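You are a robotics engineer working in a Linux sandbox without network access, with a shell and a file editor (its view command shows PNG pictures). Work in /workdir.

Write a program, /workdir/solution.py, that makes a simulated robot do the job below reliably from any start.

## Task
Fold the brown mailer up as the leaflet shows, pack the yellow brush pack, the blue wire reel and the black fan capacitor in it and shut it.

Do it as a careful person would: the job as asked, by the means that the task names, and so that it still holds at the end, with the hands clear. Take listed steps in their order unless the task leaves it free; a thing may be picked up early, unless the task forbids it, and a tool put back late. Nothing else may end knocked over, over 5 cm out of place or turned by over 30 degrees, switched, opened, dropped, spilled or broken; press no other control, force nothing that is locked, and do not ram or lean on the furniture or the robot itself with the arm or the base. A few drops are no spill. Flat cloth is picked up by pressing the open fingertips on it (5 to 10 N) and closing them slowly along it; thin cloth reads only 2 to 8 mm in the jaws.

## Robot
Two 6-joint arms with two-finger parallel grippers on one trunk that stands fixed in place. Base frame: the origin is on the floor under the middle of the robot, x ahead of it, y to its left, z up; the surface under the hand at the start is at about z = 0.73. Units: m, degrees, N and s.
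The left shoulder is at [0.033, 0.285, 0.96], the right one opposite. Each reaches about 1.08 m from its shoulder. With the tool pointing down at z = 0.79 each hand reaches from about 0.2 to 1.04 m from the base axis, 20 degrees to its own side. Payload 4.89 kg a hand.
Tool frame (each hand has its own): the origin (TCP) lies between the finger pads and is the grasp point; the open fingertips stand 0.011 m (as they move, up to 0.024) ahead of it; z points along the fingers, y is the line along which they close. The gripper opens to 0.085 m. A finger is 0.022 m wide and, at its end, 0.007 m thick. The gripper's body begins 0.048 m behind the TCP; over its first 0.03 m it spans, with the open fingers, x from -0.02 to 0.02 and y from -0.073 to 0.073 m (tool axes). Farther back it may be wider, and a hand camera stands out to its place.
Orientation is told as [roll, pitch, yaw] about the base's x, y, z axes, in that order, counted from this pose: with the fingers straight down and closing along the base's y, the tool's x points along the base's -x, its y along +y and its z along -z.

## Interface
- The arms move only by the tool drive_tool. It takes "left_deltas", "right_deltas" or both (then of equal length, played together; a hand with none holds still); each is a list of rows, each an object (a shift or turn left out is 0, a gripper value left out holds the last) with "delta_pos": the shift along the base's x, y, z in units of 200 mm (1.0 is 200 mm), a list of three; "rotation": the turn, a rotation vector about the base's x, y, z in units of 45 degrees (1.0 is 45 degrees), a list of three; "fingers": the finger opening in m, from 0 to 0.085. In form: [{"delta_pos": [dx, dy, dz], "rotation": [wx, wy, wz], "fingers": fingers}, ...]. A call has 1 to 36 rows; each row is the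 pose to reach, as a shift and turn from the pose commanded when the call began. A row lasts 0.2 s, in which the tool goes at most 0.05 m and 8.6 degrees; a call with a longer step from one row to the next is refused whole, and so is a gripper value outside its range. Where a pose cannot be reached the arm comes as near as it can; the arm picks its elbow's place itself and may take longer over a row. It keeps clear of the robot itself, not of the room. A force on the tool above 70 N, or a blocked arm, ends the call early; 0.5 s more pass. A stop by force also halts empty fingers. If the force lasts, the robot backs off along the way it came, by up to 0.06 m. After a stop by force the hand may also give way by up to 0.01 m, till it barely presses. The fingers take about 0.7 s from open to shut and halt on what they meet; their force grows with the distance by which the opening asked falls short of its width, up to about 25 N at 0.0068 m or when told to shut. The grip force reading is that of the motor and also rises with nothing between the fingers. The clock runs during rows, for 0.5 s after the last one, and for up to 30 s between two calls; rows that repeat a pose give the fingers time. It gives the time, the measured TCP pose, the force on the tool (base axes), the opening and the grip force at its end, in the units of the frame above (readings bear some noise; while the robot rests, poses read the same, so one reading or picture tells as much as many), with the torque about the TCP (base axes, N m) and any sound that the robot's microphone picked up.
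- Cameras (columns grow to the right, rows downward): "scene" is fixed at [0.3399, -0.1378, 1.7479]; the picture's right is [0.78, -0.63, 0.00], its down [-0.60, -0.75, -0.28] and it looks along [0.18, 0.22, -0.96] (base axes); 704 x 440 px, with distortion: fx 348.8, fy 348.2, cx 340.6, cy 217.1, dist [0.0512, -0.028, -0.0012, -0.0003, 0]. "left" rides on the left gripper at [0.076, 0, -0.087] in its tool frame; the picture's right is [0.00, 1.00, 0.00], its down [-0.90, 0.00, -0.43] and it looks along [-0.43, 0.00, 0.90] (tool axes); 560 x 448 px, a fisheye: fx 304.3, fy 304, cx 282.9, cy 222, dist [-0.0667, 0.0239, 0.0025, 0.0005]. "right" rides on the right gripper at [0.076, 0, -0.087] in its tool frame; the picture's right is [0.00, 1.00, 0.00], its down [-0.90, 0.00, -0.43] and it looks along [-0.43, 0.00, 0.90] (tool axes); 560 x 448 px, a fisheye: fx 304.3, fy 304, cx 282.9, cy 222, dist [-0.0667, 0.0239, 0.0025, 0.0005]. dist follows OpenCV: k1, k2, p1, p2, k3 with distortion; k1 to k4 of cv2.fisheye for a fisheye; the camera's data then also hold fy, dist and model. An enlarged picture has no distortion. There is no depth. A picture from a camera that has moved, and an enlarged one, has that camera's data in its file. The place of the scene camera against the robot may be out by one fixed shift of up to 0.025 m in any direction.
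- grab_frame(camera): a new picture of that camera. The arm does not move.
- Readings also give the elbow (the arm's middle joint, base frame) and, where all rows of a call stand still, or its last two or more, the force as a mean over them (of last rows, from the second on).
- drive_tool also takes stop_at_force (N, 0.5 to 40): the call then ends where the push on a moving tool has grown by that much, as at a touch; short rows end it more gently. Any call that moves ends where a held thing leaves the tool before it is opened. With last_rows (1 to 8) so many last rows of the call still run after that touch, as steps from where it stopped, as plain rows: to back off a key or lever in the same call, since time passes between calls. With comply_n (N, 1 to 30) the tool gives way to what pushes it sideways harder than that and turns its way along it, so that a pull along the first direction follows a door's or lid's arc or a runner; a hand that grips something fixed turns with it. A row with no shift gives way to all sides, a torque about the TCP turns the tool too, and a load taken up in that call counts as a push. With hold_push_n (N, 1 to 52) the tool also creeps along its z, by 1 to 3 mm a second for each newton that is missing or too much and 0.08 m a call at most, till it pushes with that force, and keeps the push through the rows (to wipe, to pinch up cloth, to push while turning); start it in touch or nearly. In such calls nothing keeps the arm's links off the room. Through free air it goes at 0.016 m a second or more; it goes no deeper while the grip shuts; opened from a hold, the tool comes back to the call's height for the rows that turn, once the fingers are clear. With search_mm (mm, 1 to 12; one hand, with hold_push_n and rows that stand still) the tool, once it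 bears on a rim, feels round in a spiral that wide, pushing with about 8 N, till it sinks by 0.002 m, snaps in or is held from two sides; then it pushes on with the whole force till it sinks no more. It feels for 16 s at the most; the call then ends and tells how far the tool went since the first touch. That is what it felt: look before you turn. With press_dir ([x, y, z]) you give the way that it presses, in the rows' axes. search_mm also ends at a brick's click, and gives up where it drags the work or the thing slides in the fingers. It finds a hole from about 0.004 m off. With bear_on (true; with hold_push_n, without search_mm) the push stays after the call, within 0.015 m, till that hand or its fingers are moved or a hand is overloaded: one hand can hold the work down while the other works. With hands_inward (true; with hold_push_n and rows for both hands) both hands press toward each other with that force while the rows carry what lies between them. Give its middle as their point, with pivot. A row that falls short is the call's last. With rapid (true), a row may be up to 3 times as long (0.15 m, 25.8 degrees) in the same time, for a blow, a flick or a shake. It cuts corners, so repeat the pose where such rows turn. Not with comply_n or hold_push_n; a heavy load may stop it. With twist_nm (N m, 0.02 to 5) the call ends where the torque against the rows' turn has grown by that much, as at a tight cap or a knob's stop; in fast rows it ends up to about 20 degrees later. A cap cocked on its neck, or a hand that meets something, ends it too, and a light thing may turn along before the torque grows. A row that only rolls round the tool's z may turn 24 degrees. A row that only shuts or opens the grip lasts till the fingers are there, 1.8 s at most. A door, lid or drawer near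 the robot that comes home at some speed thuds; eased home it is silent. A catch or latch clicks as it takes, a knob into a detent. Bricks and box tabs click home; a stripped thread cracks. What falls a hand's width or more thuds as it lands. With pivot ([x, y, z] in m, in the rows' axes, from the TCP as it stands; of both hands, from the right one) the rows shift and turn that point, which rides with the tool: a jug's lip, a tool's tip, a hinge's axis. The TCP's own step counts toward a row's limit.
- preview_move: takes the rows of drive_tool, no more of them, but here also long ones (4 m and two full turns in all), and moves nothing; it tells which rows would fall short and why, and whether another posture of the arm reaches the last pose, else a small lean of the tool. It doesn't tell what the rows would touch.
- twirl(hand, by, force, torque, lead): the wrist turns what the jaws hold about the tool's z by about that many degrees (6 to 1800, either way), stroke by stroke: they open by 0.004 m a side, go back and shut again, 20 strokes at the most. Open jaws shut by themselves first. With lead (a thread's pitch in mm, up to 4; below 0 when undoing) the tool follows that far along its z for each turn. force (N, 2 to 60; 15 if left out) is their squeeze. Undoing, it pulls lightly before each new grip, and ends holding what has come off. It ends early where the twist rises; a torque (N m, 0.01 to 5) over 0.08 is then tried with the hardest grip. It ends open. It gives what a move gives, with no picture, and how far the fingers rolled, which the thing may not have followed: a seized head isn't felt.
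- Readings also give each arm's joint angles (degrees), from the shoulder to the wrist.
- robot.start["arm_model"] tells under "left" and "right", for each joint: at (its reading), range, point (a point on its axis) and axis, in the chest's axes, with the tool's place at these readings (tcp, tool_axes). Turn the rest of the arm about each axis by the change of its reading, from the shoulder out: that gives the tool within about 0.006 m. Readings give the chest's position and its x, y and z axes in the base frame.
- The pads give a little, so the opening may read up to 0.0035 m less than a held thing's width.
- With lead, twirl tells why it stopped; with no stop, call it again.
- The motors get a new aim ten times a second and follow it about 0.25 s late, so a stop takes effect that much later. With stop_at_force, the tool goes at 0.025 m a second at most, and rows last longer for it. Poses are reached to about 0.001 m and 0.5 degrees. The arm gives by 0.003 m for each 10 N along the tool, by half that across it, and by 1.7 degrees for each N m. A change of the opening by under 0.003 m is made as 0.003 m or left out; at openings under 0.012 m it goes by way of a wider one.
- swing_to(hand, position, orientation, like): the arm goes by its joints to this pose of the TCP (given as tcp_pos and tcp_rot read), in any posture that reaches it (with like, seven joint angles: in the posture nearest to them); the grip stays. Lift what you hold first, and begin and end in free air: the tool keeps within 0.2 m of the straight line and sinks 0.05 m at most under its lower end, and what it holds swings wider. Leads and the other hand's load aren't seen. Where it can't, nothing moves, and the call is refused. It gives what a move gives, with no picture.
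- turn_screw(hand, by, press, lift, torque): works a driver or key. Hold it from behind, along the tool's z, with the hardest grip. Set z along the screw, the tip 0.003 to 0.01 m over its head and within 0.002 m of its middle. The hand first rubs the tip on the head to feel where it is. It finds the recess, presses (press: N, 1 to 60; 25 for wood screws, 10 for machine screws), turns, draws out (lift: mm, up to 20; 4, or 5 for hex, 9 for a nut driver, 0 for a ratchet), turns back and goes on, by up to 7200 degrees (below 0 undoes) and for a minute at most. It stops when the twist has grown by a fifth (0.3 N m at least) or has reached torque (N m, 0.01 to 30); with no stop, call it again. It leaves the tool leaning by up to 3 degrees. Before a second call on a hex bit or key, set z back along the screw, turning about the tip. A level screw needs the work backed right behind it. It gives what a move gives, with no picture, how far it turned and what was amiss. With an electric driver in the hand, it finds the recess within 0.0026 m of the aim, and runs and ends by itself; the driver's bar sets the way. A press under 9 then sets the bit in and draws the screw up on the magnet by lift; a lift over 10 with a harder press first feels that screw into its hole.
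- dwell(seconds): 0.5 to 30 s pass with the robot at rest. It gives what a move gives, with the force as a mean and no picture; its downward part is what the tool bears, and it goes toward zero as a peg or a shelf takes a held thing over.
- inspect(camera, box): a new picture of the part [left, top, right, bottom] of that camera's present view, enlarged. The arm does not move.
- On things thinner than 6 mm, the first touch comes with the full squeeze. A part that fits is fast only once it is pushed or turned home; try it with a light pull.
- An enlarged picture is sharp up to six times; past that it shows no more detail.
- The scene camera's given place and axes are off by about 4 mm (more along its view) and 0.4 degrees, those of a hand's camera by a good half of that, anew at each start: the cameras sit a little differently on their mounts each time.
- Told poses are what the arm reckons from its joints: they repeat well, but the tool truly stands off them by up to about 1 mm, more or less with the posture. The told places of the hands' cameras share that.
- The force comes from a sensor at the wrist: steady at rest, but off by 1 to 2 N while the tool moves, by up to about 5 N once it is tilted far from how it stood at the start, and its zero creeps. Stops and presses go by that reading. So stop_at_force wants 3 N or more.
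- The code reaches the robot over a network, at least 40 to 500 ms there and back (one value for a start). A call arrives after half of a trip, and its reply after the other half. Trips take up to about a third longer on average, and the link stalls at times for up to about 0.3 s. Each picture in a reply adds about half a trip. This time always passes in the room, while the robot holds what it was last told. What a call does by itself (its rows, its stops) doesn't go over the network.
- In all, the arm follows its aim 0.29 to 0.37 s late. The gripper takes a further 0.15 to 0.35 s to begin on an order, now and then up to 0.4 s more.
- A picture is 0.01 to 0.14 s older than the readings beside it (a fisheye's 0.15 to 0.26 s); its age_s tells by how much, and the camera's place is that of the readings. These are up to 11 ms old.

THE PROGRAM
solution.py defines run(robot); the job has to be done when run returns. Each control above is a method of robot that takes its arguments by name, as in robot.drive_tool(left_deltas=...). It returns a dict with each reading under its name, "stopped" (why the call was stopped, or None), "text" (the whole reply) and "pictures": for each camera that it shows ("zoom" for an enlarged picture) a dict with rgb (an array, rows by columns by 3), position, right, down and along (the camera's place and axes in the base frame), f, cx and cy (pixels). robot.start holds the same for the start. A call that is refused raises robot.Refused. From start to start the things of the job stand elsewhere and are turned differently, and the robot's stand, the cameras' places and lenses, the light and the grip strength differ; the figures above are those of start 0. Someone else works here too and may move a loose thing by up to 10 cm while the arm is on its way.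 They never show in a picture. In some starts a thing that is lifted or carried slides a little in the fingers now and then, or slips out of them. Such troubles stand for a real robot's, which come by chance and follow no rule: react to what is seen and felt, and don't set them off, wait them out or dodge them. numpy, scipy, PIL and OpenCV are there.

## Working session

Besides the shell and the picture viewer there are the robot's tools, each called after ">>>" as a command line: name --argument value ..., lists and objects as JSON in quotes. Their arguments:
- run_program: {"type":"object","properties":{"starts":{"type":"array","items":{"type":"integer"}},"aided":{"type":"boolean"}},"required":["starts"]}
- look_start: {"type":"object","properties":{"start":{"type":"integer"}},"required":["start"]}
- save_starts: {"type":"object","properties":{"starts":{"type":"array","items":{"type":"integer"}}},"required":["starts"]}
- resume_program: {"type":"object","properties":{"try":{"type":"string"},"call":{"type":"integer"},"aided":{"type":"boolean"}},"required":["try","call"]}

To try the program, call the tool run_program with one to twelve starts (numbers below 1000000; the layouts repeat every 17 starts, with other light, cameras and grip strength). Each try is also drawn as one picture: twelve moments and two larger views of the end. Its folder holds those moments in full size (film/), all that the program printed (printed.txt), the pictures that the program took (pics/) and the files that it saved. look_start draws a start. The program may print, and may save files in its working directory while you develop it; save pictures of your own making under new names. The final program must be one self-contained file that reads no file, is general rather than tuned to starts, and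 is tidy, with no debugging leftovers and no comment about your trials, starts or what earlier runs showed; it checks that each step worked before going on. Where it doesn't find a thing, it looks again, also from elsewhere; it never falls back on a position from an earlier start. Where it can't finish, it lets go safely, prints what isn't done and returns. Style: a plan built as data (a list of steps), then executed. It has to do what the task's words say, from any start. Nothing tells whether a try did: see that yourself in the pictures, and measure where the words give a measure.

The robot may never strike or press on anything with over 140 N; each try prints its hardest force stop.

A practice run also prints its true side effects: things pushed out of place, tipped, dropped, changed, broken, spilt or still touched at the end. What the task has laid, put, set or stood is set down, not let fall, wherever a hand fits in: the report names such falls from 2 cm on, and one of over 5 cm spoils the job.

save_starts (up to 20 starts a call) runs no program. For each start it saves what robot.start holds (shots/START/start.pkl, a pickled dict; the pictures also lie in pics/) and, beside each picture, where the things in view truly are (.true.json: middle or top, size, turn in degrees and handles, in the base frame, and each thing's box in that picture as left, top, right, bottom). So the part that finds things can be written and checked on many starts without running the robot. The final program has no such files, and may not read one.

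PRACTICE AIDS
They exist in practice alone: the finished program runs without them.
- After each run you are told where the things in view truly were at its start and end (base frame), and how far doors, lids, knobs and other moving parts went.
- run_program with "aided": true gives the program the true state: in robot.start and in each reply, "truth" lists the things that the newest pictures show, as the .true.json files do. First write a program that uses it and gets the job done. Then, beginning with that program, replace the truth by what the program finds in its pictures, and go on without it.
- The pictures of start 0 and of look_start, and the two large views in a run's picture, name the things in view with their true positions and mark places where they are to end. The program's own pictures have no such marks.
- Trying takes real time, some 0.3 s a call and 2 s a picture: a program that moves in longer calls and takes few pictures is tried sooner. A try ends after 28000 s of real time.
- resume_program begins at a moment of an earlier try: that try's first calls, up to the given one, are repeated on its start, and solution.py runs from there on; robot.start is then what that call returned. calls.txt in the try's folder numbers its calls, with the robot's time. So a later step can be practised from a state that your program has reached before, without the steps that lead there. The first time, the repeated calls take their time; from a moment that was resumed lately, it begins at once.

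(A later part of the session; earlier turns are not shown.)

```bash
cd /workdir; cat src/b_sight.py
```

```text
# ---------------------------------------------------------------------------------------------
# Sight. Colours are logarithmic: hue tells card from wood, and warmth tells both from the floor.
# Panels that face away from the light look warmer, which tells one panel from another.
# ---------------------------------------------------------------------------------------------

HUE, WARMTH, BRIGHTNESS = range(3)
COLOUR_STEP = vec(0.025, 0.12, 0.25)        # a plain difference in each of the three
SHADE_HUE = -0.12                           # how the card's hue goes with its warmth in the shade
WELL_SEEN, BARELY_SEEN = 0.68, 0.55          # shares of the model's borders found in the pictures


class View:
    """A picture of a hand's fisheye camera, taken with the fingers shut."""

    def __init__(self, name, picture):
        self.name, self.dist = name, np.asarray(picture['dist'], float)
        self.focal, self.centre = vec(picture['f'], picture['fy']), vec(picture['cx'], picture['cy'])
        self.told = 1000 * vec(*picture['position']), np.array([picture[axis] for axis in ('right', 'down', 'along')], float)
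        self.eye, self.axes = self.told
        rgb = cv2.GaussianBlur(picture['rgb'].astype(np.float32), (0, 0), 0.9)
        red, green, blue = np.moveaxis(np.log(rgb + 8), -1, 0)
        self.burnt_out = np.clip((rgb[..., 0] - 246) / 6, 0, 1) * np.maximum(0, green + 0.68 * (green - blue) - red)
        red = red + self.burnt_out
        self.colour = np.dstack([green - 0.6 * red - 0.4 * blue, red - blue, (red + green + blue) / 3])
        self.shade = self.colour[..., WARMTH] - 0.15 * self.colour[..., BRIGHTNESS]
        rows, columns = np.indices(red.shape)
        aside = np.abs(columns - self.centre[0])
        above_fingers = rows - self.centre[1] < np.where(aside < 48, 18, 80)
        self.usable = (above_fingers & (np.hypot(aside, rows - self.centre[1]) < 305)).astype(np.float32)
        self.tint = self.is_card = None

    def mount(self, error):
        """Corrects the camera's place by a shift and a turn in its own axes."""
        eye, axes = self.told
        self.eye, self.axes = eye + error[:3] @ axes, turn(error[3:]) @ axes

    def guess_card(self):
        """Rates each pixel from -1 to 1 as card, which is less red than the wood that it lies on."""
        hue, warmth = self.colour[..., HUE], self.colour[..., WARMTH]
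        brown = (warmth > np.quantile(warmth[self.usable > 0], 0.85) - 0.2) & (self.usable > 0)
        wood, card = np.quantile(hue[brown], (0.15, 0.85))
        return np.float32(np.where(brown, np.clip(2 * (hue - wood) / (card - wood) - 1, -1, 1), -self.usable))

    def know_card(self, card):
        """Rates each pixel from 0 to 1 as card, given the colour of card that lies flat."""
        self.tint = self.colour - np.float32(card)
        shaded = np.clip(self.tint[..., WARMTH], 0, 0.35)
        hue = (self.tint[..., HUE] - SHADE_HUE * shaded) / COLOUR_STEP[HUE]
        warmth = (self.tint[..., WARMTH] - shaded) / COLOUR_STEP[WARMTH]
        self.is_card = np.float32(1 / (1 + np.hypot(np.where(hue > 0, hue / 2, hue), warmth / 1.3) ** 4))

    def rate(self, colour):
        """Rates each pixel from 0 to 1 as having the colour of an item's top, or as brown."""
        hue, warmth, brightness = np.moveaxis(self.tint, -1, 0)
        margins = {'yellow': [(hue + 0.6 * self.burnt_out - 0.1) / 0.12, (warmth + 0.05) / 0.2],
                   'blue': [(-0.8 - warmth) / 0.5],
                   'black': [(-0.22 - warmth) / 0.2, (warmth + 0.8) / 0.2, (0.35 - brightness) / 0.2],
                   'brown': [(warmth + 0.22) / 0.3]}[colour]
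        return np.float32(np.clip(0.5 + np.min(margins, axis=0), 0, 1))

    def _bent(self, angle):
        return angle * np.polyval([*self.dist[::-1], 1.0], angle ** 2)

    def pixels(self, points):
        local = (points - self.eye) @ self.axes.T
        radius = np.linalg.norm(local[..., :2], axis=-1, keepdims=True) + 1e-9
        return self.centre + self.focal * local[..., :2] * self._bent(np.arctan2(radius, local[..., 2:])) / radius

    def rays(self, pixels):
        flat = (pixels - self.centre) / self.focal
        radius = np.linalg.norm(flat, axis=-1, keepdims=True) + 1e-9
        angles = np.linspace(0, 1.5, 200)
        angle = np.interp(radius, self._bent(angles), angles)
        return np.concatenate([flat * np.sin(angle) / radius, np.cos(angle)], axis=-1) @ self.axes

    def on_level(self, pixels, z):
        rays = self.rays(pixels)
        return self.eye + rays * (z - self.eye[2]) / np.minimum(rays[..., 2:], -1e-3)


def read(image, pixels):
    """An image's values at an array of pixel positions; zero outside of it."""
    grid = np.float32(pixels).reshape(len(pixels), -1, 2)
    return cv2.remap(image, grid, None, cv2.INTER_LINEAR).reshape(pixels.shape[:-1] + image.shape[2:])


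Borders = namedtuple('Borders', 'panels points out found expected')


def panel_shades(view, mailer):
    """The shade of each panel in a picture, NaN where little of it shows; the last is for none."""
    pixels = view.pixels(mailer.place(FACE_PANEL, FACE_POINT))
    shows = (mailer.hit(view.eye, view.rays(pixels)) == FACE_PANEL) & (read(view.usable * view.is_card, pixels) > 0.25)
    shade = read(view.shade, pixels)
    groups = [shade[shows & (FACE_PANEL == number)] for number in range(len(PANELS) + 1)]
    return np.array([np.median(group) if len(group) > 3 else np.nan for group in groups])


def find_borders(view, mailer, reach):
    """Follows the model's rims where they border on another colour, and finds that border in
    the picture, up to reach pixels away."""
    def seen(points):
        return view.pixels(mailer.place(RIM_PANEL, points))

    middle = seen(RIM_POINT)
    along = seen(RIM_POINT + np.cross(UP, RIM_OUT)) - middle
    out = along[:, ::-1] * (1, -1) / (np.linalg.norm(along, axis=1, keepdims=True) + 1e-9)
    outward, upward = (np.sum((seen(RIM_POINT + way) - middle) * out, axis=1) for way in (RIM_OUT, UP))
    out *= np.sign(outward)[:, None]
    panel, beyond, farther = (mailer.hit(view.eye, view.rays(middle + k * out)) for k in (-2.5, 2.5, 5))
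    shades = panel_shades(view, mailer)
    contrast = shades[panel] - shades[beyond]
    facing = np.einsum('pi,pi->p', view.eye - mailer.t, mailer.R[:, :, 2])[RIM_PANEL]
    points = RIM_POINT + np.outer(np.sign(np.where(beyond < 0, outward * upward, facing)), CARD / 2 * UP)
    rim = seen(points)
    keep = ((panel == RIM_PANEL) & (beyond == farther) & ((beyond < 0) | (np.abs(contrast) > 0.11))
            & (read(view.usable, rim[:, None] + [[-4], [4]] * out[:, None]).min(axis=1) > 0.9))
    if not keep.any():
        return Borders(RIM_PANEL[:0], points[:0], out[:0], rim[:0], 0)
    rim, out, beyond, contrast = rim[keep], out[keep], beyond[keep, None], contrast[keep, None]
    offsets = np.arange(-reach - 3, reach + 4.0)
    across = rim[:, None] + offsets[:, None] * out[:, None]
    colour, is_card = read(view.colour, across), read(view.is_card, across)
    alike = np.where(beyond < 0, is_card, np.clip((read(view.shade, across) - shades[beyond]) / contrast, 0, 1))
    drop = cv2.filter2D(np.float32(alike), -1, np.float32([[1, 1, 1, 0, -1, -1, -1]]) / 3) * read(view.usable, across)
    best = 3 + (drop * np.exp(-(offsets / (1.5 * reach)) ** 2))[:, 3:-3].argmax(axis=1)
    change = np.sum(np.gradient(colour / COLOUR_STEP, axis=1) ** 2, axis=2)
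    weight = change * (np.abs(offsets - offsets[best, None]) < 2.5) + 1e-9
    found = rim + (weight @ offsets / weight.sum(axis=1))[:, None] * out
    clear = drop[np.arange(len(rim)), best] > 0.4
    return Borders(RIM_PANEL[keep][clear], points[keep][clear], out[clear], found[clear], len(rim))


def refine(views, build, leeway, reaches):
    """Moves a model's rims onto the pictures' borders; build makes the model for given changes.

    Gives the changes, and the share of the expected borders that the model then lies on."""
    def misses(changes):
        mailer = build(changes)
        return np.concatenate([np.sum((view.pixels(mailer.place(b.panels, b.points)) - b.found) * b.out, axis=1)
                               for view, b in zip(views, borders)])

    changes = np.zeros(len(leeway))
    for reach in reaches:
        mailer = build(changes)
        borders = [find_borders(view, mailer, reach) for view in views]
        miss = misses(changes)
        slopes = np.array([(misses(changes + 0.05 * way) - miss) / 0.05 for way in np.eye(len(leeway))])
        step = np.zeros(len(leeway))
        for scale in reach * vec(0.6, 0.4, 0.3, 0.25, 0.25):
            weighted = slopes * 0.3 / (1 + ((miss + step @ slopes) / scale) ** 2) ** 2
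            step = -np.linalg.solve(weighted @ slopes.T + np.diag(leeway ** -2.0), weighted @ miss + changes * leeway ** -2.0)
        changes = changes + step
    return changes, np.sum(np.abs(misses(changes)) < 1.6) / max(100, sum(b.expected for b in borders))


def best_place(views, ratings, mailer, reach, swing):
    """Of the shifts and turns of the model within reach, the one that covers the most card."""
    frame, points = mailer.frame, mailer.frame.from_base(mailer.place(FACE_PANEL[::3], FACE_POINT[::3]))
    for pitch, pace in (24, 10), (7, 3):
        shifts = np.array([(x, y, 0) for x in span(-reach, reach, pitch) for y in span(-reach, reach, pitch)])
        turns = span(-swing, swing, pace)
        cover = np.array([sum(read(rating, view.pixels(frame.moved(turned=turned).to_base(points) + shifts[:, None])).sum(axis=1)
                              for view, rating in zip(views, ratings)) for turned in turns])
        k, n = np.unravel_index(cover.argmax(), cover.shape)
        frame, reach, swing = frame.moved(*shifts[n], turns[k]), pitch, pace
    return frame


def best_folds(views, mailer, creases):
    """Of all the angles of these creases, those at which the model covers just the card, with
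    each panel of one shade."""
    def merit_of(panels):
        means = np.bincount(panels + 1, is_card * shade) / (np.bincount(panels + 1, is_card) + 1e-9)
        even = 1 / (1 + ((shade - means[panels + 1]) / 0.12) ** 2)
        return np.sum(np.where(panels < 0, 1 - is_card, is_card * (0.3 + 0.7 * even)))

    now, step = vec(*(mailer.folds[crease] for crease in creases)), 4 * len(creases)
    choices = [[angle for angle in np.arange(a % step - 8, 97 if 'wall' in crease else 112, step)] for a, crease in zip(now, creases)]
    choices = np.array(list(itertools.product(*choices)))
    models = [Mailer(mailer.frame, {**mailer.folds, **dict(zip(creases, angles))}) for angles in choices]
    rims = np.array([model.place(RIM_PANEL[::3], RIM_POINT[::3]) for model in models])
    swept = rims[:, np.ptp(rims, axis=0).any(axis=1)].reshape(-1, 3)
    merit = -0.5 * np.abs(choices - now).sum(axis=1)
    for view in views:
        area = np.zeros(view.usable.shape, np.uint8)
        cv2.fillConvexPoly(area, cv2.convexHull(np.int32(view.pixels(swept))), 1)
        rows, columns = 3 * np.array(np.nonzero((area * view.usable)[::3, ::3]))
        is_card, shade = view.is_card[rows, columns], view.shade[rows, columns]
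        rays = view.rays(np.column_stack([columns, rows]))
        merit += [merit_of(model.hit(view.eye, rays)) for model in models]
    return {**mailer.folds, **dict(zip(creases, choices[merit.argmax()]))}


def match_item(view, item, z):
    """The places where a picture shows something like the item: how alike, and its frame."""
    def match(frames):
        pixels = view.pixels(np.array([frame.to_base(bands) for frame in frames]))
        inner, rim, near, far = np.moveaxis(read(rating, pixels).mean(axis=2), 1, 0)
        alike = (inner + 2 * rim - 2 * near - far) / 3
        return alike.max(), frames[alike.argmax()]

    rating = view.rate(item.colour) * view.usable
    bands = np.array([outline_of(item, margin) for margin in (-8, -2.5, 2.5, 7)])
    if item.colour == 'yellow':
        bands[..., 2] /= 2
    blobs = cv2.morphologyEx(np.uint8(rating > 0.5), cv2.MORPH_OPEN, np.ones((3, 3), np.uint8))
    _, _, stats, centres = cv2.connectedComponentsWithStats(cv2.dilate(blobs, np.ones((3, 3), np.uint8)))
    for area, centre in zip(stats[1:, cv2.CC_STAT_AREA], centres[1:]):
        frame = Frame(*view.on_level(centre, z + bands[0, 0, 2])[:2], z, 0)
        if not 0.35 < area / (cv2.contourArea(np.float32(view.pixels(frame.to_base(bands[2])))) + 1) < 2.5:
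            continue
        for shift, turns in (4, range(0, 180, 10)), (2, (-6, -3, 0, 3, 6)), (0.8, (-1.5, 0, 1.5)):
            steps = shift * np.arange(-2, 3)
            alike, frame = match([frame.moved(dx, dy, 0, turned) for dx in steps for dy in steps
                                  for turned in ([0] if item.round else turns)])
        yield alike, frame


class Eyes:
    """Keeps track of the mailer, the table's edge and the things to be packed."""

    def __init__(self, robot):
        self.robot = robot
        self.frame, self.folds = Frame(580, 0, 730, FACING), dict.fromkeys(CREASES, 0.0)
        self.mounts = {name: np.zeros(6) for name in HAND.values()}
        self.card, self.spots, self.locked = {}, {}, set()

    @property
    def mailer(self):
        return Mailer(self.frame, self.folds)

    def view(self, name):
        view = View(name, self.robot.grab_frame(camera=name)['pictures'][name])
        view.mount(self.mounts[name])
        if name in self.card:
            view.know_card(self.card[name])
        return view

    def fit(self, views, reaches=(14, 9, 5, 3, 3)):
        """Refines the frame and the folds; gives how well they then agree with the pictures."""
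        def build(changes):
            folds = {crease: self.folds[crease] + change for crease, change in zip(CREASES, changes[3:])}
            return Mailer(self.frame.moved(*changes[:2], turned=changes[2]), folds)

        bent = {crease for crease in CREASES if abs(self.folds[crease]) > 5} | ({'lid'} if self.folds['back wall'] > 5 else set())
        leeway = [5.0 if crease in bent - self.locked else 0.01 for crease in CREASES]
        changes, agreement = refine(views, build, vec(20, 20, 8, *leeway), reaches)
        mailer = build(changes)
        self.frame, self.folds = mailer.frame, mailer.folds
        return agreement

    def learn_card(self, views, frame):
        """Takes the card's colour, as each camera renders it, from the flat blank."""
        inward = frame.to_base(RIM_POINT - 15 * RIM_OUT)
        for name in HAND.values():
            samples = []
            for view in (view for view in views if view.name == name):
                pixels = view.pixels(inward)
                samples += list(read(view.colour, pixels)[read(view.usable, pixels) > 0.9])
            if len(samples) < 100:
                return False
            self.card[name] = np.median(samples, axis=0)
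        for view in views:
            view.know_card(self.card[view.name])
        return True

    def find_blank(self, views):
        """Finds the flat blank, and from it how the cameras truly sit on the hands."""
        def build(changes):
            for view in views:
                view.mount(changes[3:9] if view.name == 'left' else changes[9:])
            return Mailer(frame.moved(*changes[:2], turned=changes[2]), {})

        frame = best_place(views, [view.guess_card() for view in views], Mailer(self.frame, {}), 260, 180)
        frame = Frame(*frame.origin, nearest_turn(frame.yaw))
        if not self.learn_card(views, frame):
            return False
        changes, agreement = refine(views, build, vec(20, 20, 8, *[2.5, 2.5, 2.5, 0.3, 0.3, 0.3] * 2), (14, 9, 5, 3, 3))
        log(self, 'blank', agreement)
        if agreement < BARELY_SEEN:
            return False
        self.frame, self.folds = build(changes).frame, dict.fromkeys(CREASES, 0.0)
        self.mounts = {'left': changes[3:9], 'right': changes[9:]}
        return True

    def refold(self, views, groups):
        """Tries all angles of each group of creases; gives how well the model then agrees."""
        self.fit(views, (14, 9, 5))
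        for creases in groups:
            self.folds = best_folds(views, self.mailer, creases)
        return self.fit(views, (9, 5, 3, 3))

    def follow(self, views, worked):
        """Finds the mailer anew; worked gives the likely angles of the creases that were just folded.

        It tries what is likely first, then other folds, then other places."""
        before, likely = (self.frame, self.folds), {**self.folds, **worked}
        just_worked = [list(worked)] * bool(worked)
        ratings = [np.clip(5 * cv2.blur(view.is_card, (5, 5)) - 2, -1, 0.4) * view.usable for view in views]
        best = 0.0, *before
        for attempt, folds in enumerate((likely, likely, self.folds)):
            self.frame, self.folds = before[0], folds
            for groups in just_worked, just_worked + [[crease] for crease in CREASES if crease not in self.locked]:
                if attempt:
                    self.frame = best_place(views, ratings, self.mailer, 140, 40)
                best = max(best, (self.refold(views, groups), self.frame, self.folds), key=lambda found: found[0])
            if best[0] > WELL_SEEN:
                break
        log(self, 'follow', best[0], attempt)
        self.frame, self.folds = best[1:] if best[0] > BARELY_SEEN else before
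        return best[0] > BARELY_SEEN

    def lock(self, creases):
        """Takes these creases to stay square from now on."""
        self.locked.update(creases)
        self.folds = {**self.folds, **dict.fromkeys(creases, 90.0)}

    def find_edge(self, views):
        """Finds the table's near edge, as a straight border between brown and the floor."""
        ys, xs, slopes = np.arange(-400, 401, 16.0), np.arange(self.frame.origin[0] - 400, self.frame.origin[0]), span(-0.1, 0.1, 0.005)
        points = np.stack(np.broadcast_arrays(xs, ys[:, None], self.frame.origin[2]), axis=-1)
        rise = 0
        for view in views:
            pixels = view.pixels(points)
            brown, usable = read(view.rate('brown'), pixels), read(view.usable, pixels)
            rise += cv2.filter2D(brown, -1, np.float32([[-1] * 5 + [0] + [1] * 5]) / 5) * cv2.erode(usable, np.ones((1, 13)))
        support = np.array([sum(np.roll(row, -round(slope * y)) for y, row in zip(ys, rise)) for slope in slopes])
        k, n = np.unravel_index(support.argmax(), support.shape)
        if support.max() < 15:
            raise Trouble("the table's edge is not to be seen")
        self.edge_x, self.edge_slope = xs[n], slopes[k]
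        self.edge_yaw = FACING - np.degrees(slopes[k])

    def edge(self, y):
        return self.edge_x + self.edge_slope * y

    def find_item(self, item, views):
        """Finds an item on the table or in the box; gives whether it did."""
        def merit(match):
            alike, frame = match
            votes = sum(other - 0.4 for other, spot in found if np.linalg.norm(spot.origin - frame.origin) < 20)
            strayed = np.linalg.norm(frame.origin - self.spots.get(item, frame).origin)
            return alike + votes - min(0.3, strayed / 600)

        found = [(alike, frame) for view in views for alike, frame in match_item(view, item, self.frame.origin[2])
                 if alike > 0.5 and self.edge(frame.origin[1]) < frame.origin[0] and np.hypot(*frame.origin[:2]) < 1050]
        if found:
            self.spots[item] = max(found, key=merit)[1]
        log(self, 'item', item, found)
        return bool(found)
```

```bash
cd /workdir; sed -n 1,300p src/c_job.py
```

```text
# ---------------------------------------------------------------------------------------------
# The work of the hands. Poses are in the mailer's frame and written for its right side. Card
# springs back, so each fold is bent well past its final angle and held there for a moment.
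# ---------------------------------------------------------------------------------------------

SET_TIME = 5.0              # seconds that a crease is held over-bent
BEHIND_EDGE = 81.0          # from the table's edge to the blank's middle while it is folded
NEAR_ENOUGH = 12, 60, 5     # how far it may stray from there, in x, y and yaw
CLOSING_RANGE = 500, 610    # the distances from the robot at which the arms best reach the lid
LOOKING = tool((125, -110, 375), 60, (23, -20))
ASIDE = tool((300, -50, 330))
SURVEY = [tool((300, -70, 380)), tool((150, 40, 330), 110, (12, 0)), LOOKING]
HAND_CORNERS = np.array([(x, s * y, z) for s in (-1, 1) for x, y, z in (
    (0, 50, 10), (0, 70, -30), (19, 73, -70), (-19, 73, -70), (-52, 16, -90), (40, 20, -120),
    (65, 18, -82), (80, 18, -100), (95, 18, -82), (95, 18, -118), (0, 40, -170), (40, 0, -170))], float)


class Job:
    def __init__(self, robot):
        self.arms, self.eyes = Arms(robot), Eyes(robot)
        self.views, self.clicked = [], set()

    @property
    def frame(self):
        return self.eyes.frame

    def placed(self, poses, side):
        return [self.frame.place(mirrored(pose, side)) for pose in poses]

    def work(self, side, poses, **options):
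        """Moves the hand that works on this side."""
        self.arms.play({side: self.placed(poses, side)}, **options)

    def assist(self, side, poses, **options):
        """Moves the other hand."""
        self.arms.play({-side: self.placed(poses, side)}, **options)

    def both(self, side, worker, helper, **options):
        self.arms.play({side: self.placed(worker, side), -side: self.placed(helper, side)}, **options)

    def here(self, hand, side=None):
        aim = self.arms.aim[hand]
        return mirrored(Pose(self.frame.from_base(aim.p), self.frame.R.T @ aim.R, aim.w), side or hand)

    # Looking ---------------------------------------------------------------------------------

    def view_from(self, pose, shift=(0, 0)):
        """Takes the hands to a pose and its mirror image; gives what their cameras see there."""
        facing, paths = Frame(*self.frame.moved(*shift).origin, FACING), {}
        for hand in HAND:
            aim = self.arms.aim[hand]
            rise = max(0.0, self.frame.origin[2] + 150 - fingertips(aim)[2])
            paths[hand] = [shifted(aim, rise * UP)] + [facing.place(mirrored(pose, hand))] * 3
        self.arms.move(paths)
        return [self.eyes.view(name) for name in HAND.values()]

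    def look(self, worked):
        """Finds the mailer anew; worked gives the likely angles of the creases that were just folded."""
        for pose in LOOKING, shifted(LOOKING, (20, 50, 60)), SURVEY[1]:
            self.views = self.view_from(pose)
            if self.eyes.follow(self.views, worked):
                return
        raise Trouble('the mailer is not to be seen')

    def let_go(self):
        """Puts down what is carried and frees the fingers; a hand that holds the mailer down goes last."""
        for hand in sorted(HAND, key=lambda hand: self.arms.force(hand)[2]):
            height = fingertips(self.arms.pose(hand))[2] - self.frame.origin[2]
            if self.arms.opening(hand) > self.arms.aim[hand].w + 1.5:
                if self.arms.carrying:
                    self.arms.carrying = False
                    self.arms.lower(hand, height - 4)
                self.arms.grip(hand, min(85.0, self.arms.opening(hand) + 20))
            if height < 280:
                self.arms.move({hand: [shifted(self.arms.aim[hand], -90 * self.arms.aim[hand].R[:, 2])]}, step=15)
        self.arms.carrying = False

    # Getting ready ---------------------------------------------------------------------------

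    def find_blank(self):
        shifts = (0, 0), (130, 0), (0, 150), (0, -150)
        if not any(self.eyes.find_blank(self.view_from(LOOKING, shift)) for shift in shifts):
            raise Trouble('the blank is not to be seen')

    def touch_blank(self, force):
        """Sets the shut fingers of both hands on the side flaps."""
        tips = tool((135, 0, 9), 90)
        self.both(RIGHT, [shifted(tips, 60 * UP)] + [tips] * 3, [mirrored(p, LEFT) for p in [shifted(tips, 60 * UP)] + [tips] * 3])
        for hand in HAND:
            self.arms.press(hand, force, 6)

    def survey(self):
        """Feels the table's height, trues the hand cameras on the blank, and finds the rest."""
        before = self.frame
        self.touch_blank(5)
        heights = [fingertips(self.arms.pose(hand))[2] - CARD for hand in HAND]
        log(self, f'table {heights}')
        self.eyes.frame = Frame(*before.origin[:2], np.mean(heights), before.yaw)
        views = [view for pose in SURVEY for view in self.view_from(pose)]
        if not self.eyes.find_blank(views):
            raise Trouble('the blank is not to be seen')
        if np.ptp(heights) > 2.2 or np.linalg.norm(self.frame.origin - before.origin) > 25:
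            raise Trouble('the blank did not lie under both hands')
        self.eyes.find_edge(views)
        for item in ITEMS:
            self.eyes.find_item(item, views)

    def way_to_edge(self):
        """The way, as rows of x, y and yaw, that best keeps the blank off the things to be packed."""
        start, t = vec(*self.frame.origin[:2], self.frame.yaw), np.linspace(0, 1, 13)[:, None]
        things = [spot.to_base(outline_of(item)) for item, spot in self.eyes.spots.items()]

        def crowding(x, y, yaw):
            room = min((blank_distance(Frame(x, y, 0, yaw).from_base(points)).min() for points in things), default=99)
            return max(0.0, 16 - room)

        def way(y, bend):
            shift = vec(self.eyes.edge(y) + BEHIND_EDGE, y, self.eyes.edge_yaw) - start
            return start + shift * (2 * t * (1 - t) * bend + t * t)

        def cost(rows):
            return 2 * crowding(*rows[-1]) + np.mean([crowding(*row) for row in rows]) + 0.1 * abs(rows[-1, 1])

        y = min(range(-100, 101, 5), key=lambda y: cost(way(y, 0.5)))
        bends = itertools.product((0.5, 0.0, 1.0), repeat=3)
        return min((way(y, vec(*bend)) for bend in bends), key=cost)

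    def bring_to_edge(self, slack=(4, 8, 1.5)):
        """Slides the blank square to the table's edge, so that the front wall overhangs it."""
        for stroke in range(16):
            way = self.way_to_edge()
            way -= way[0]
            if np.all(np.abs(way[-1]) < slack):
                return
            self.touch_blank(12)
            tips = {hand: self.here(hand, RIGHT) for hand in HAND}
            travel = np.hypot(*way[-1, :2]) + np.radians(abs(way[-1, 2])) * 135
            share, lead = min(1.0, 140 / travel), 1.2 if stroke == 0 else 1.6       # the blank lags behind the fingers
            rows = np.array([[ramp(t, np.linspace(0, 1, len(way)), column) for column in way.T] for t in span(0, share, 12 / travel)])
            frames = [self.frame.moved(dx, dy, 0, turned) for dx, dy, turned in lead * np.vstack([rows, rows[-1]])]
            self.arms.play({hand: [frame.place(tips[hand]) for frame in frames]
                            + [frames[-1].place(shifted(tips[hand], z * UP)) for z in (5, 15, 60)] for hand in HAND})
            self.eyes.frame = self.frame.moved(*0.8 * rows[-1, :2], 0, 0.8 * rows[-1, 2])
            self.look({})
            log(self, f'dragged {way[-1]}')
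        raise Trouble('the blank would not slide to the edge')

    def overhang(self):
        """The v of the table's edge."""
        return self.eyes.edge(self.frame.origin[1]) - self.frame.origin[0]

    # Walls and ears --------------------------------------------------------------------------

    def raise_back_wall(self):
        """Tips the blank over the edge, slips a finger under the lid's end and swings it over."""
        self.bring_to_edge(NEAR_ENOUGH)
        edge = self.overhang()

        def on_front_wall(a, up=0.0):
            lever = 118 + edge
            return tool((-20, edge - lever * cos(a), CARD - lever * sin(a) + up), 0, (0, 0), 85, (-9.5, 0, 0))

        def under_lid(a, u=68, up=0.0):
            out = vec(0, sin(a), -cos(a))
            lean = ramp(a, [7, 50, 90, 130], [62, 55, 35, 25]), ramp(a, [20, 60, 90, 115], [0, 16, 12, 0])
            at = vec(u, 64 + 222 * cos(a), 1.5 + 222 * sin(a) + up) + 1.5 * out
            return touching(at, out, ramp(a, [7, 90], [-90, 0]), lean)

        self.both(RIGHT, [under_lid(7.5, 150, 70), under_lid(7.5, 150)], [on_front_wall(0, 60), on_front_wall(0, 5)])
        self.assist(RIGHT, [on_front_wall(a, -1.2) for a in [*span(0, 20, 4), 20]])
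        log(self, 'seesaw')
        self.work(RIGHT, [under_lid(7.5)], step=25)
        on_base = tool((-30, 5, 18), 0, (0, 0), 85)
        self.assist(RIGHT, [on_front_wall(a) for a in span(20, 0, 3)] + [on_front_wall(0, 25), shifted(on_base, 12 * UP)] + [on_base] * 3)
        self.arms.bear_down(LEFT, 25, 15)
        self.work(RIGHT, [under_lid(a) for a in [*span(7.5, 70, 6), 70, 70, *span(70, 18, 8)]])
        log(self, 'creased')
        on_flap = tool((-172, -8, 11), -90, (-25, 0), 85)
        self.assist(RIGHT, [shifted(self.here(LEFT, RIGHT), 30 * UP), shifted(on_flap, 25 * UP)] + [on_flap] * 3)
        self.arms.bear_down(LEFT, 22, 6)
        self.work(RIGHT, [under_lid(a) for a in span(18, 149, 7)])
        log(self, 'back wall over')
        self.arms.wait(SET_TIME)
        self.work(RIGHT, [under_lid(a) for a in span(149, 75, 8)] + [under_lid(75, 150), under_lid(75, 220, 60)])

    def raise_front_wall(self):
        """Reaches under the overhanging front wall and swings it over the base."""
        def under(a, r):
            w = ramp(a, [40, 110], [85, 30])
            at = vec(76, -64 - r * cos(a) - 1.5 * sin(a), 1.5 + r * sin(a) - 1.5 * cos(a))
            return tool(at, 90, (0, -ramp(a, [50, 90], [35, 28])), w, (0, w / 2, 0))

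        first = self.eyes.folds['front wall'] - 25
        if first < 0:
            self.bring_to_edge(NEAR_ENOUGH)
            first, way = -22, [tool((120, -80, 140), 90, (0, -15), 85), under(25, 105), under(-18, 92), under(-22, 64)]
        else:
            way = [shifted(under(first, 63), (0, -25, z)) for z in (120, 40, 0)]
        on_base = tool((-75, 26, 9), 0, (0, -5), 85)
        self.both(RIGHT, way, [tool((-90, -30, 150), 0, (0, -5), 85), tool((-75, 0, 80), 0, (0, -5), 85)] + [on_base] * 3)
        self.arms.bear_down(LEFT, 35, 6)
        self.work(RIGHT, [under(a, ramp(a, [20, 80], [63, 56])) for a in span(first, 152, 9)])
        log(self, 'front wall over')
        self.arms.wait(2 * SET_TIME)
        log(self, 'held')
        self.work(RIGHT, [under(a, 58) for a in span(152, 75, 12)] + [shifted(under(75, 58), (u, 0, 90)) for u in (0, 90)])
        self.assist(RIGHT, [shifted(self.here(LEFT, RIGHT), by) for by in ((0, -20, 90), (-60, -30, 150))])

    def turn_ears(self, side):
        def back(a):
            along, out = vec(cos(a), -sin(a), 0), vec(sin(a), cos(a), 0)
            lean = ramp(a, [0, 70, 110, 150], [36, 38, 25, 5]), ramp(a, [0, 40, 100, 150], [32, 22, -17, -30])
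            return touching(vec(99.8, 66.5, ramp(a, [100, 150], [20, 15])) + 47 * along + 1.5 * out, out, 90, lean)

        def front(a):
            along, out = vec(cos(a), sin(a), 0), vec(sin(a), -cos(a), 0)
            lean = ramp(a, [0, 60, 110, 150], [0, 33, 30, 10]), ramp(a, [-35, 20, 110, 150], [-4, -10, 0, 14])
            return touching(vec(99.8, -65.5, ramp(a, [100, 150], [20, 15])) + 43 * along + 1.5 * out, out, 0, lean)

        other_ears_in = self.eyes.folds[f'{HAND[-side]} back ear'] > 45
        on_flap = tool((-152, -8, 9), -90, (0, 0), 85) if other_ears_in else tool((-150, -12, 9), 0, (0, 0), 85)
        self.both(side, [tool((250, -20, 140), 45, (15, 0)), shifted(back(-25), (70, -10, 40)), shifted(back(-25), (30, 0, 0)), back(-25)],
                  [shifted(on_flap, (-20, -10, 120))] + [on_flap] * 3)
        self.arms.bear_down(-side, 30, 6)
        self.work(side, [back(a) for a in span(-25, 156, 10)])
        log(self, 'back ear over')
        self.arms.wait(SET_TIME)
        self.work(side, [back(a) for a in span(156, 70, 12)]
                  + [tool((175, 10, 45), 60, (20, 5)), tool((195, -45, 35), 20), shifted(front(-40), (55, 0, 10))])
        self.work(side, [front(a) for a in span(-40, 156, 10)])
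        log(self, 'front ear over')
        self.arms.wait(SET_TIME)
        self.work(side, [front(a) for a in span(156, 100, 12)] + [shifted(front(100), (35, -5, 65))])

    def raise_outer_wall(self, side):
        """Tilts the blank by its front wall, slips a finger under the side flap and swings it up."""
        def pinching(tilt, w=0.0):
            pose, R, pivot = tool((-40, -64, 40), -90, (0, 0), w), turn([-tilt, 0, 0]), vec(0, 64, 0)
            return Pose(pivot + R @ (pose.p - pivot), R @ pose.R, w)

        def under(a):
            r = ramp(a, [8, 60], [128, 122])
            at = 103.3 + r * cos(a) + 1.5 * sin(a), ramp(a, [20, 80], [-40, -5]), 1.5 + r * sin(a)
            return one_finger(at, ramp(a, [15, 90], [50, 30]), ramp(a, [40, 80], [85, 55]))

        def check_pinch():
            if not 1.0 < self.arms.opening(-side) < 8:
                raise Trouble('the front wall is not in the fingers')

        self.both(side, [one_finger((275, -40, 130), 50), one_finger((275, -40, 17), 50)],
                  [shifted(pinching(0, 50), (0, -10, 90)), shifted(pinching(0, 50), (0, -5, 0))])
        self.assist(side, [pinching(0)] * 6)
        check_pinch()
        self.assist(side, [pinching(tilt) for tilt in span(0, 20, 4)])
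        log(self, 'tilted ' + where(self, -side))
        check_pinch()
        self.work(side, [under(7)], step=25)
        self.assist(side, [pinching(tilt) for tilt in [*span(20, 0, 4), 0, 0]])
        self.arms.press(-side, 12, 0)
        self.work(side, [under(a) for a in span(7, 97, 6)])
        log(self, 'outer wall up')
        self.work(side, [under(a) for a in span(90, 40, 8)] + [one_finger((250, -20, 90), 50), one_finger((260, -20, 160), 40)])
        self.assist(side, [pinching(0)] + [pinching(0, 40)] * 4 + [shifted(pinching(0, 40), 90 * UP)])

    def hold_back_wall(self, side):
        """The other hand draws the back wall upright by the top edge of its own side's ear."""
        def on_ear(d, up):
            at = vec(-100, 64 + 69.2 * sin(d) - 26 * cos(d), 1.5 + 69.2 * cos(d) + 26 * sin(d) + up)
            return touching(at, UP, -90, (0, -30))

        leaning = max(4.5, 90 - self.eyes.folds['back wall'])
        self.assist(side, [shifted(on_ear(leaning, 80), (0, -40, 0)), on_ear(leaning, 25)] + [on_ear(leaning, 4)] * 3)
        rest = self.arms.force(-side)
        sunk = self.arms.press(-side, 4.5, 4, rest, stiffness=2.0) - 4
        self.assist(side, [on_ear(d, -sunk - 1.5 * (leaning - d) / leaning) for d in span(leaning, 4.5, 4)])
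        self.arms.press(-side, 12, 0, rest)
        log(self, f'back wall held {leaning:.0f} {sunk:.1f}')

    def grip_wall(self, side):
        """Takes a finished side wall between the fingers."""
        astride = tool((100, 0, 20), 0, (0, -8), 10)._replace(w=36)
        self.work(side, [shifted(astride, (0, -12, 95))] * 3 + [astride])
        if not 6 < self.arms.grip(side, 0) < 14:
            raise Trouble('the side wall is not in the fingers')

    def press_wall_top(self, side):
        on_top = tool((98.5, -10, 82))
        self.work(side, [shifted(on_top, 30 * UP)] * 2 + [on_top] * 3)
        rest = self.arms.force(side)
        self.arms.press(side, 8, 6, rest)
        self.arms.press(side, 28, 0, rest)
        log(self, 'seated ' + where(self, side))
        self.work(side, [shifted(self.here(side), 30 * UP)])

    def squeeze_wall(self, side):
        """Closes the fingers on the double wall's foot, which brings the tabs over their slots."""
        self.work(side, [one_finger((105.5, 0, z), ramp(z, [10, 39], [0, 15]), ramp(z, [10, 39], [38, 29])) for z in span(39, 10, 6)])
        shut = one_finger((105, 0, 10), 0, 10)._replace(w=0)
```

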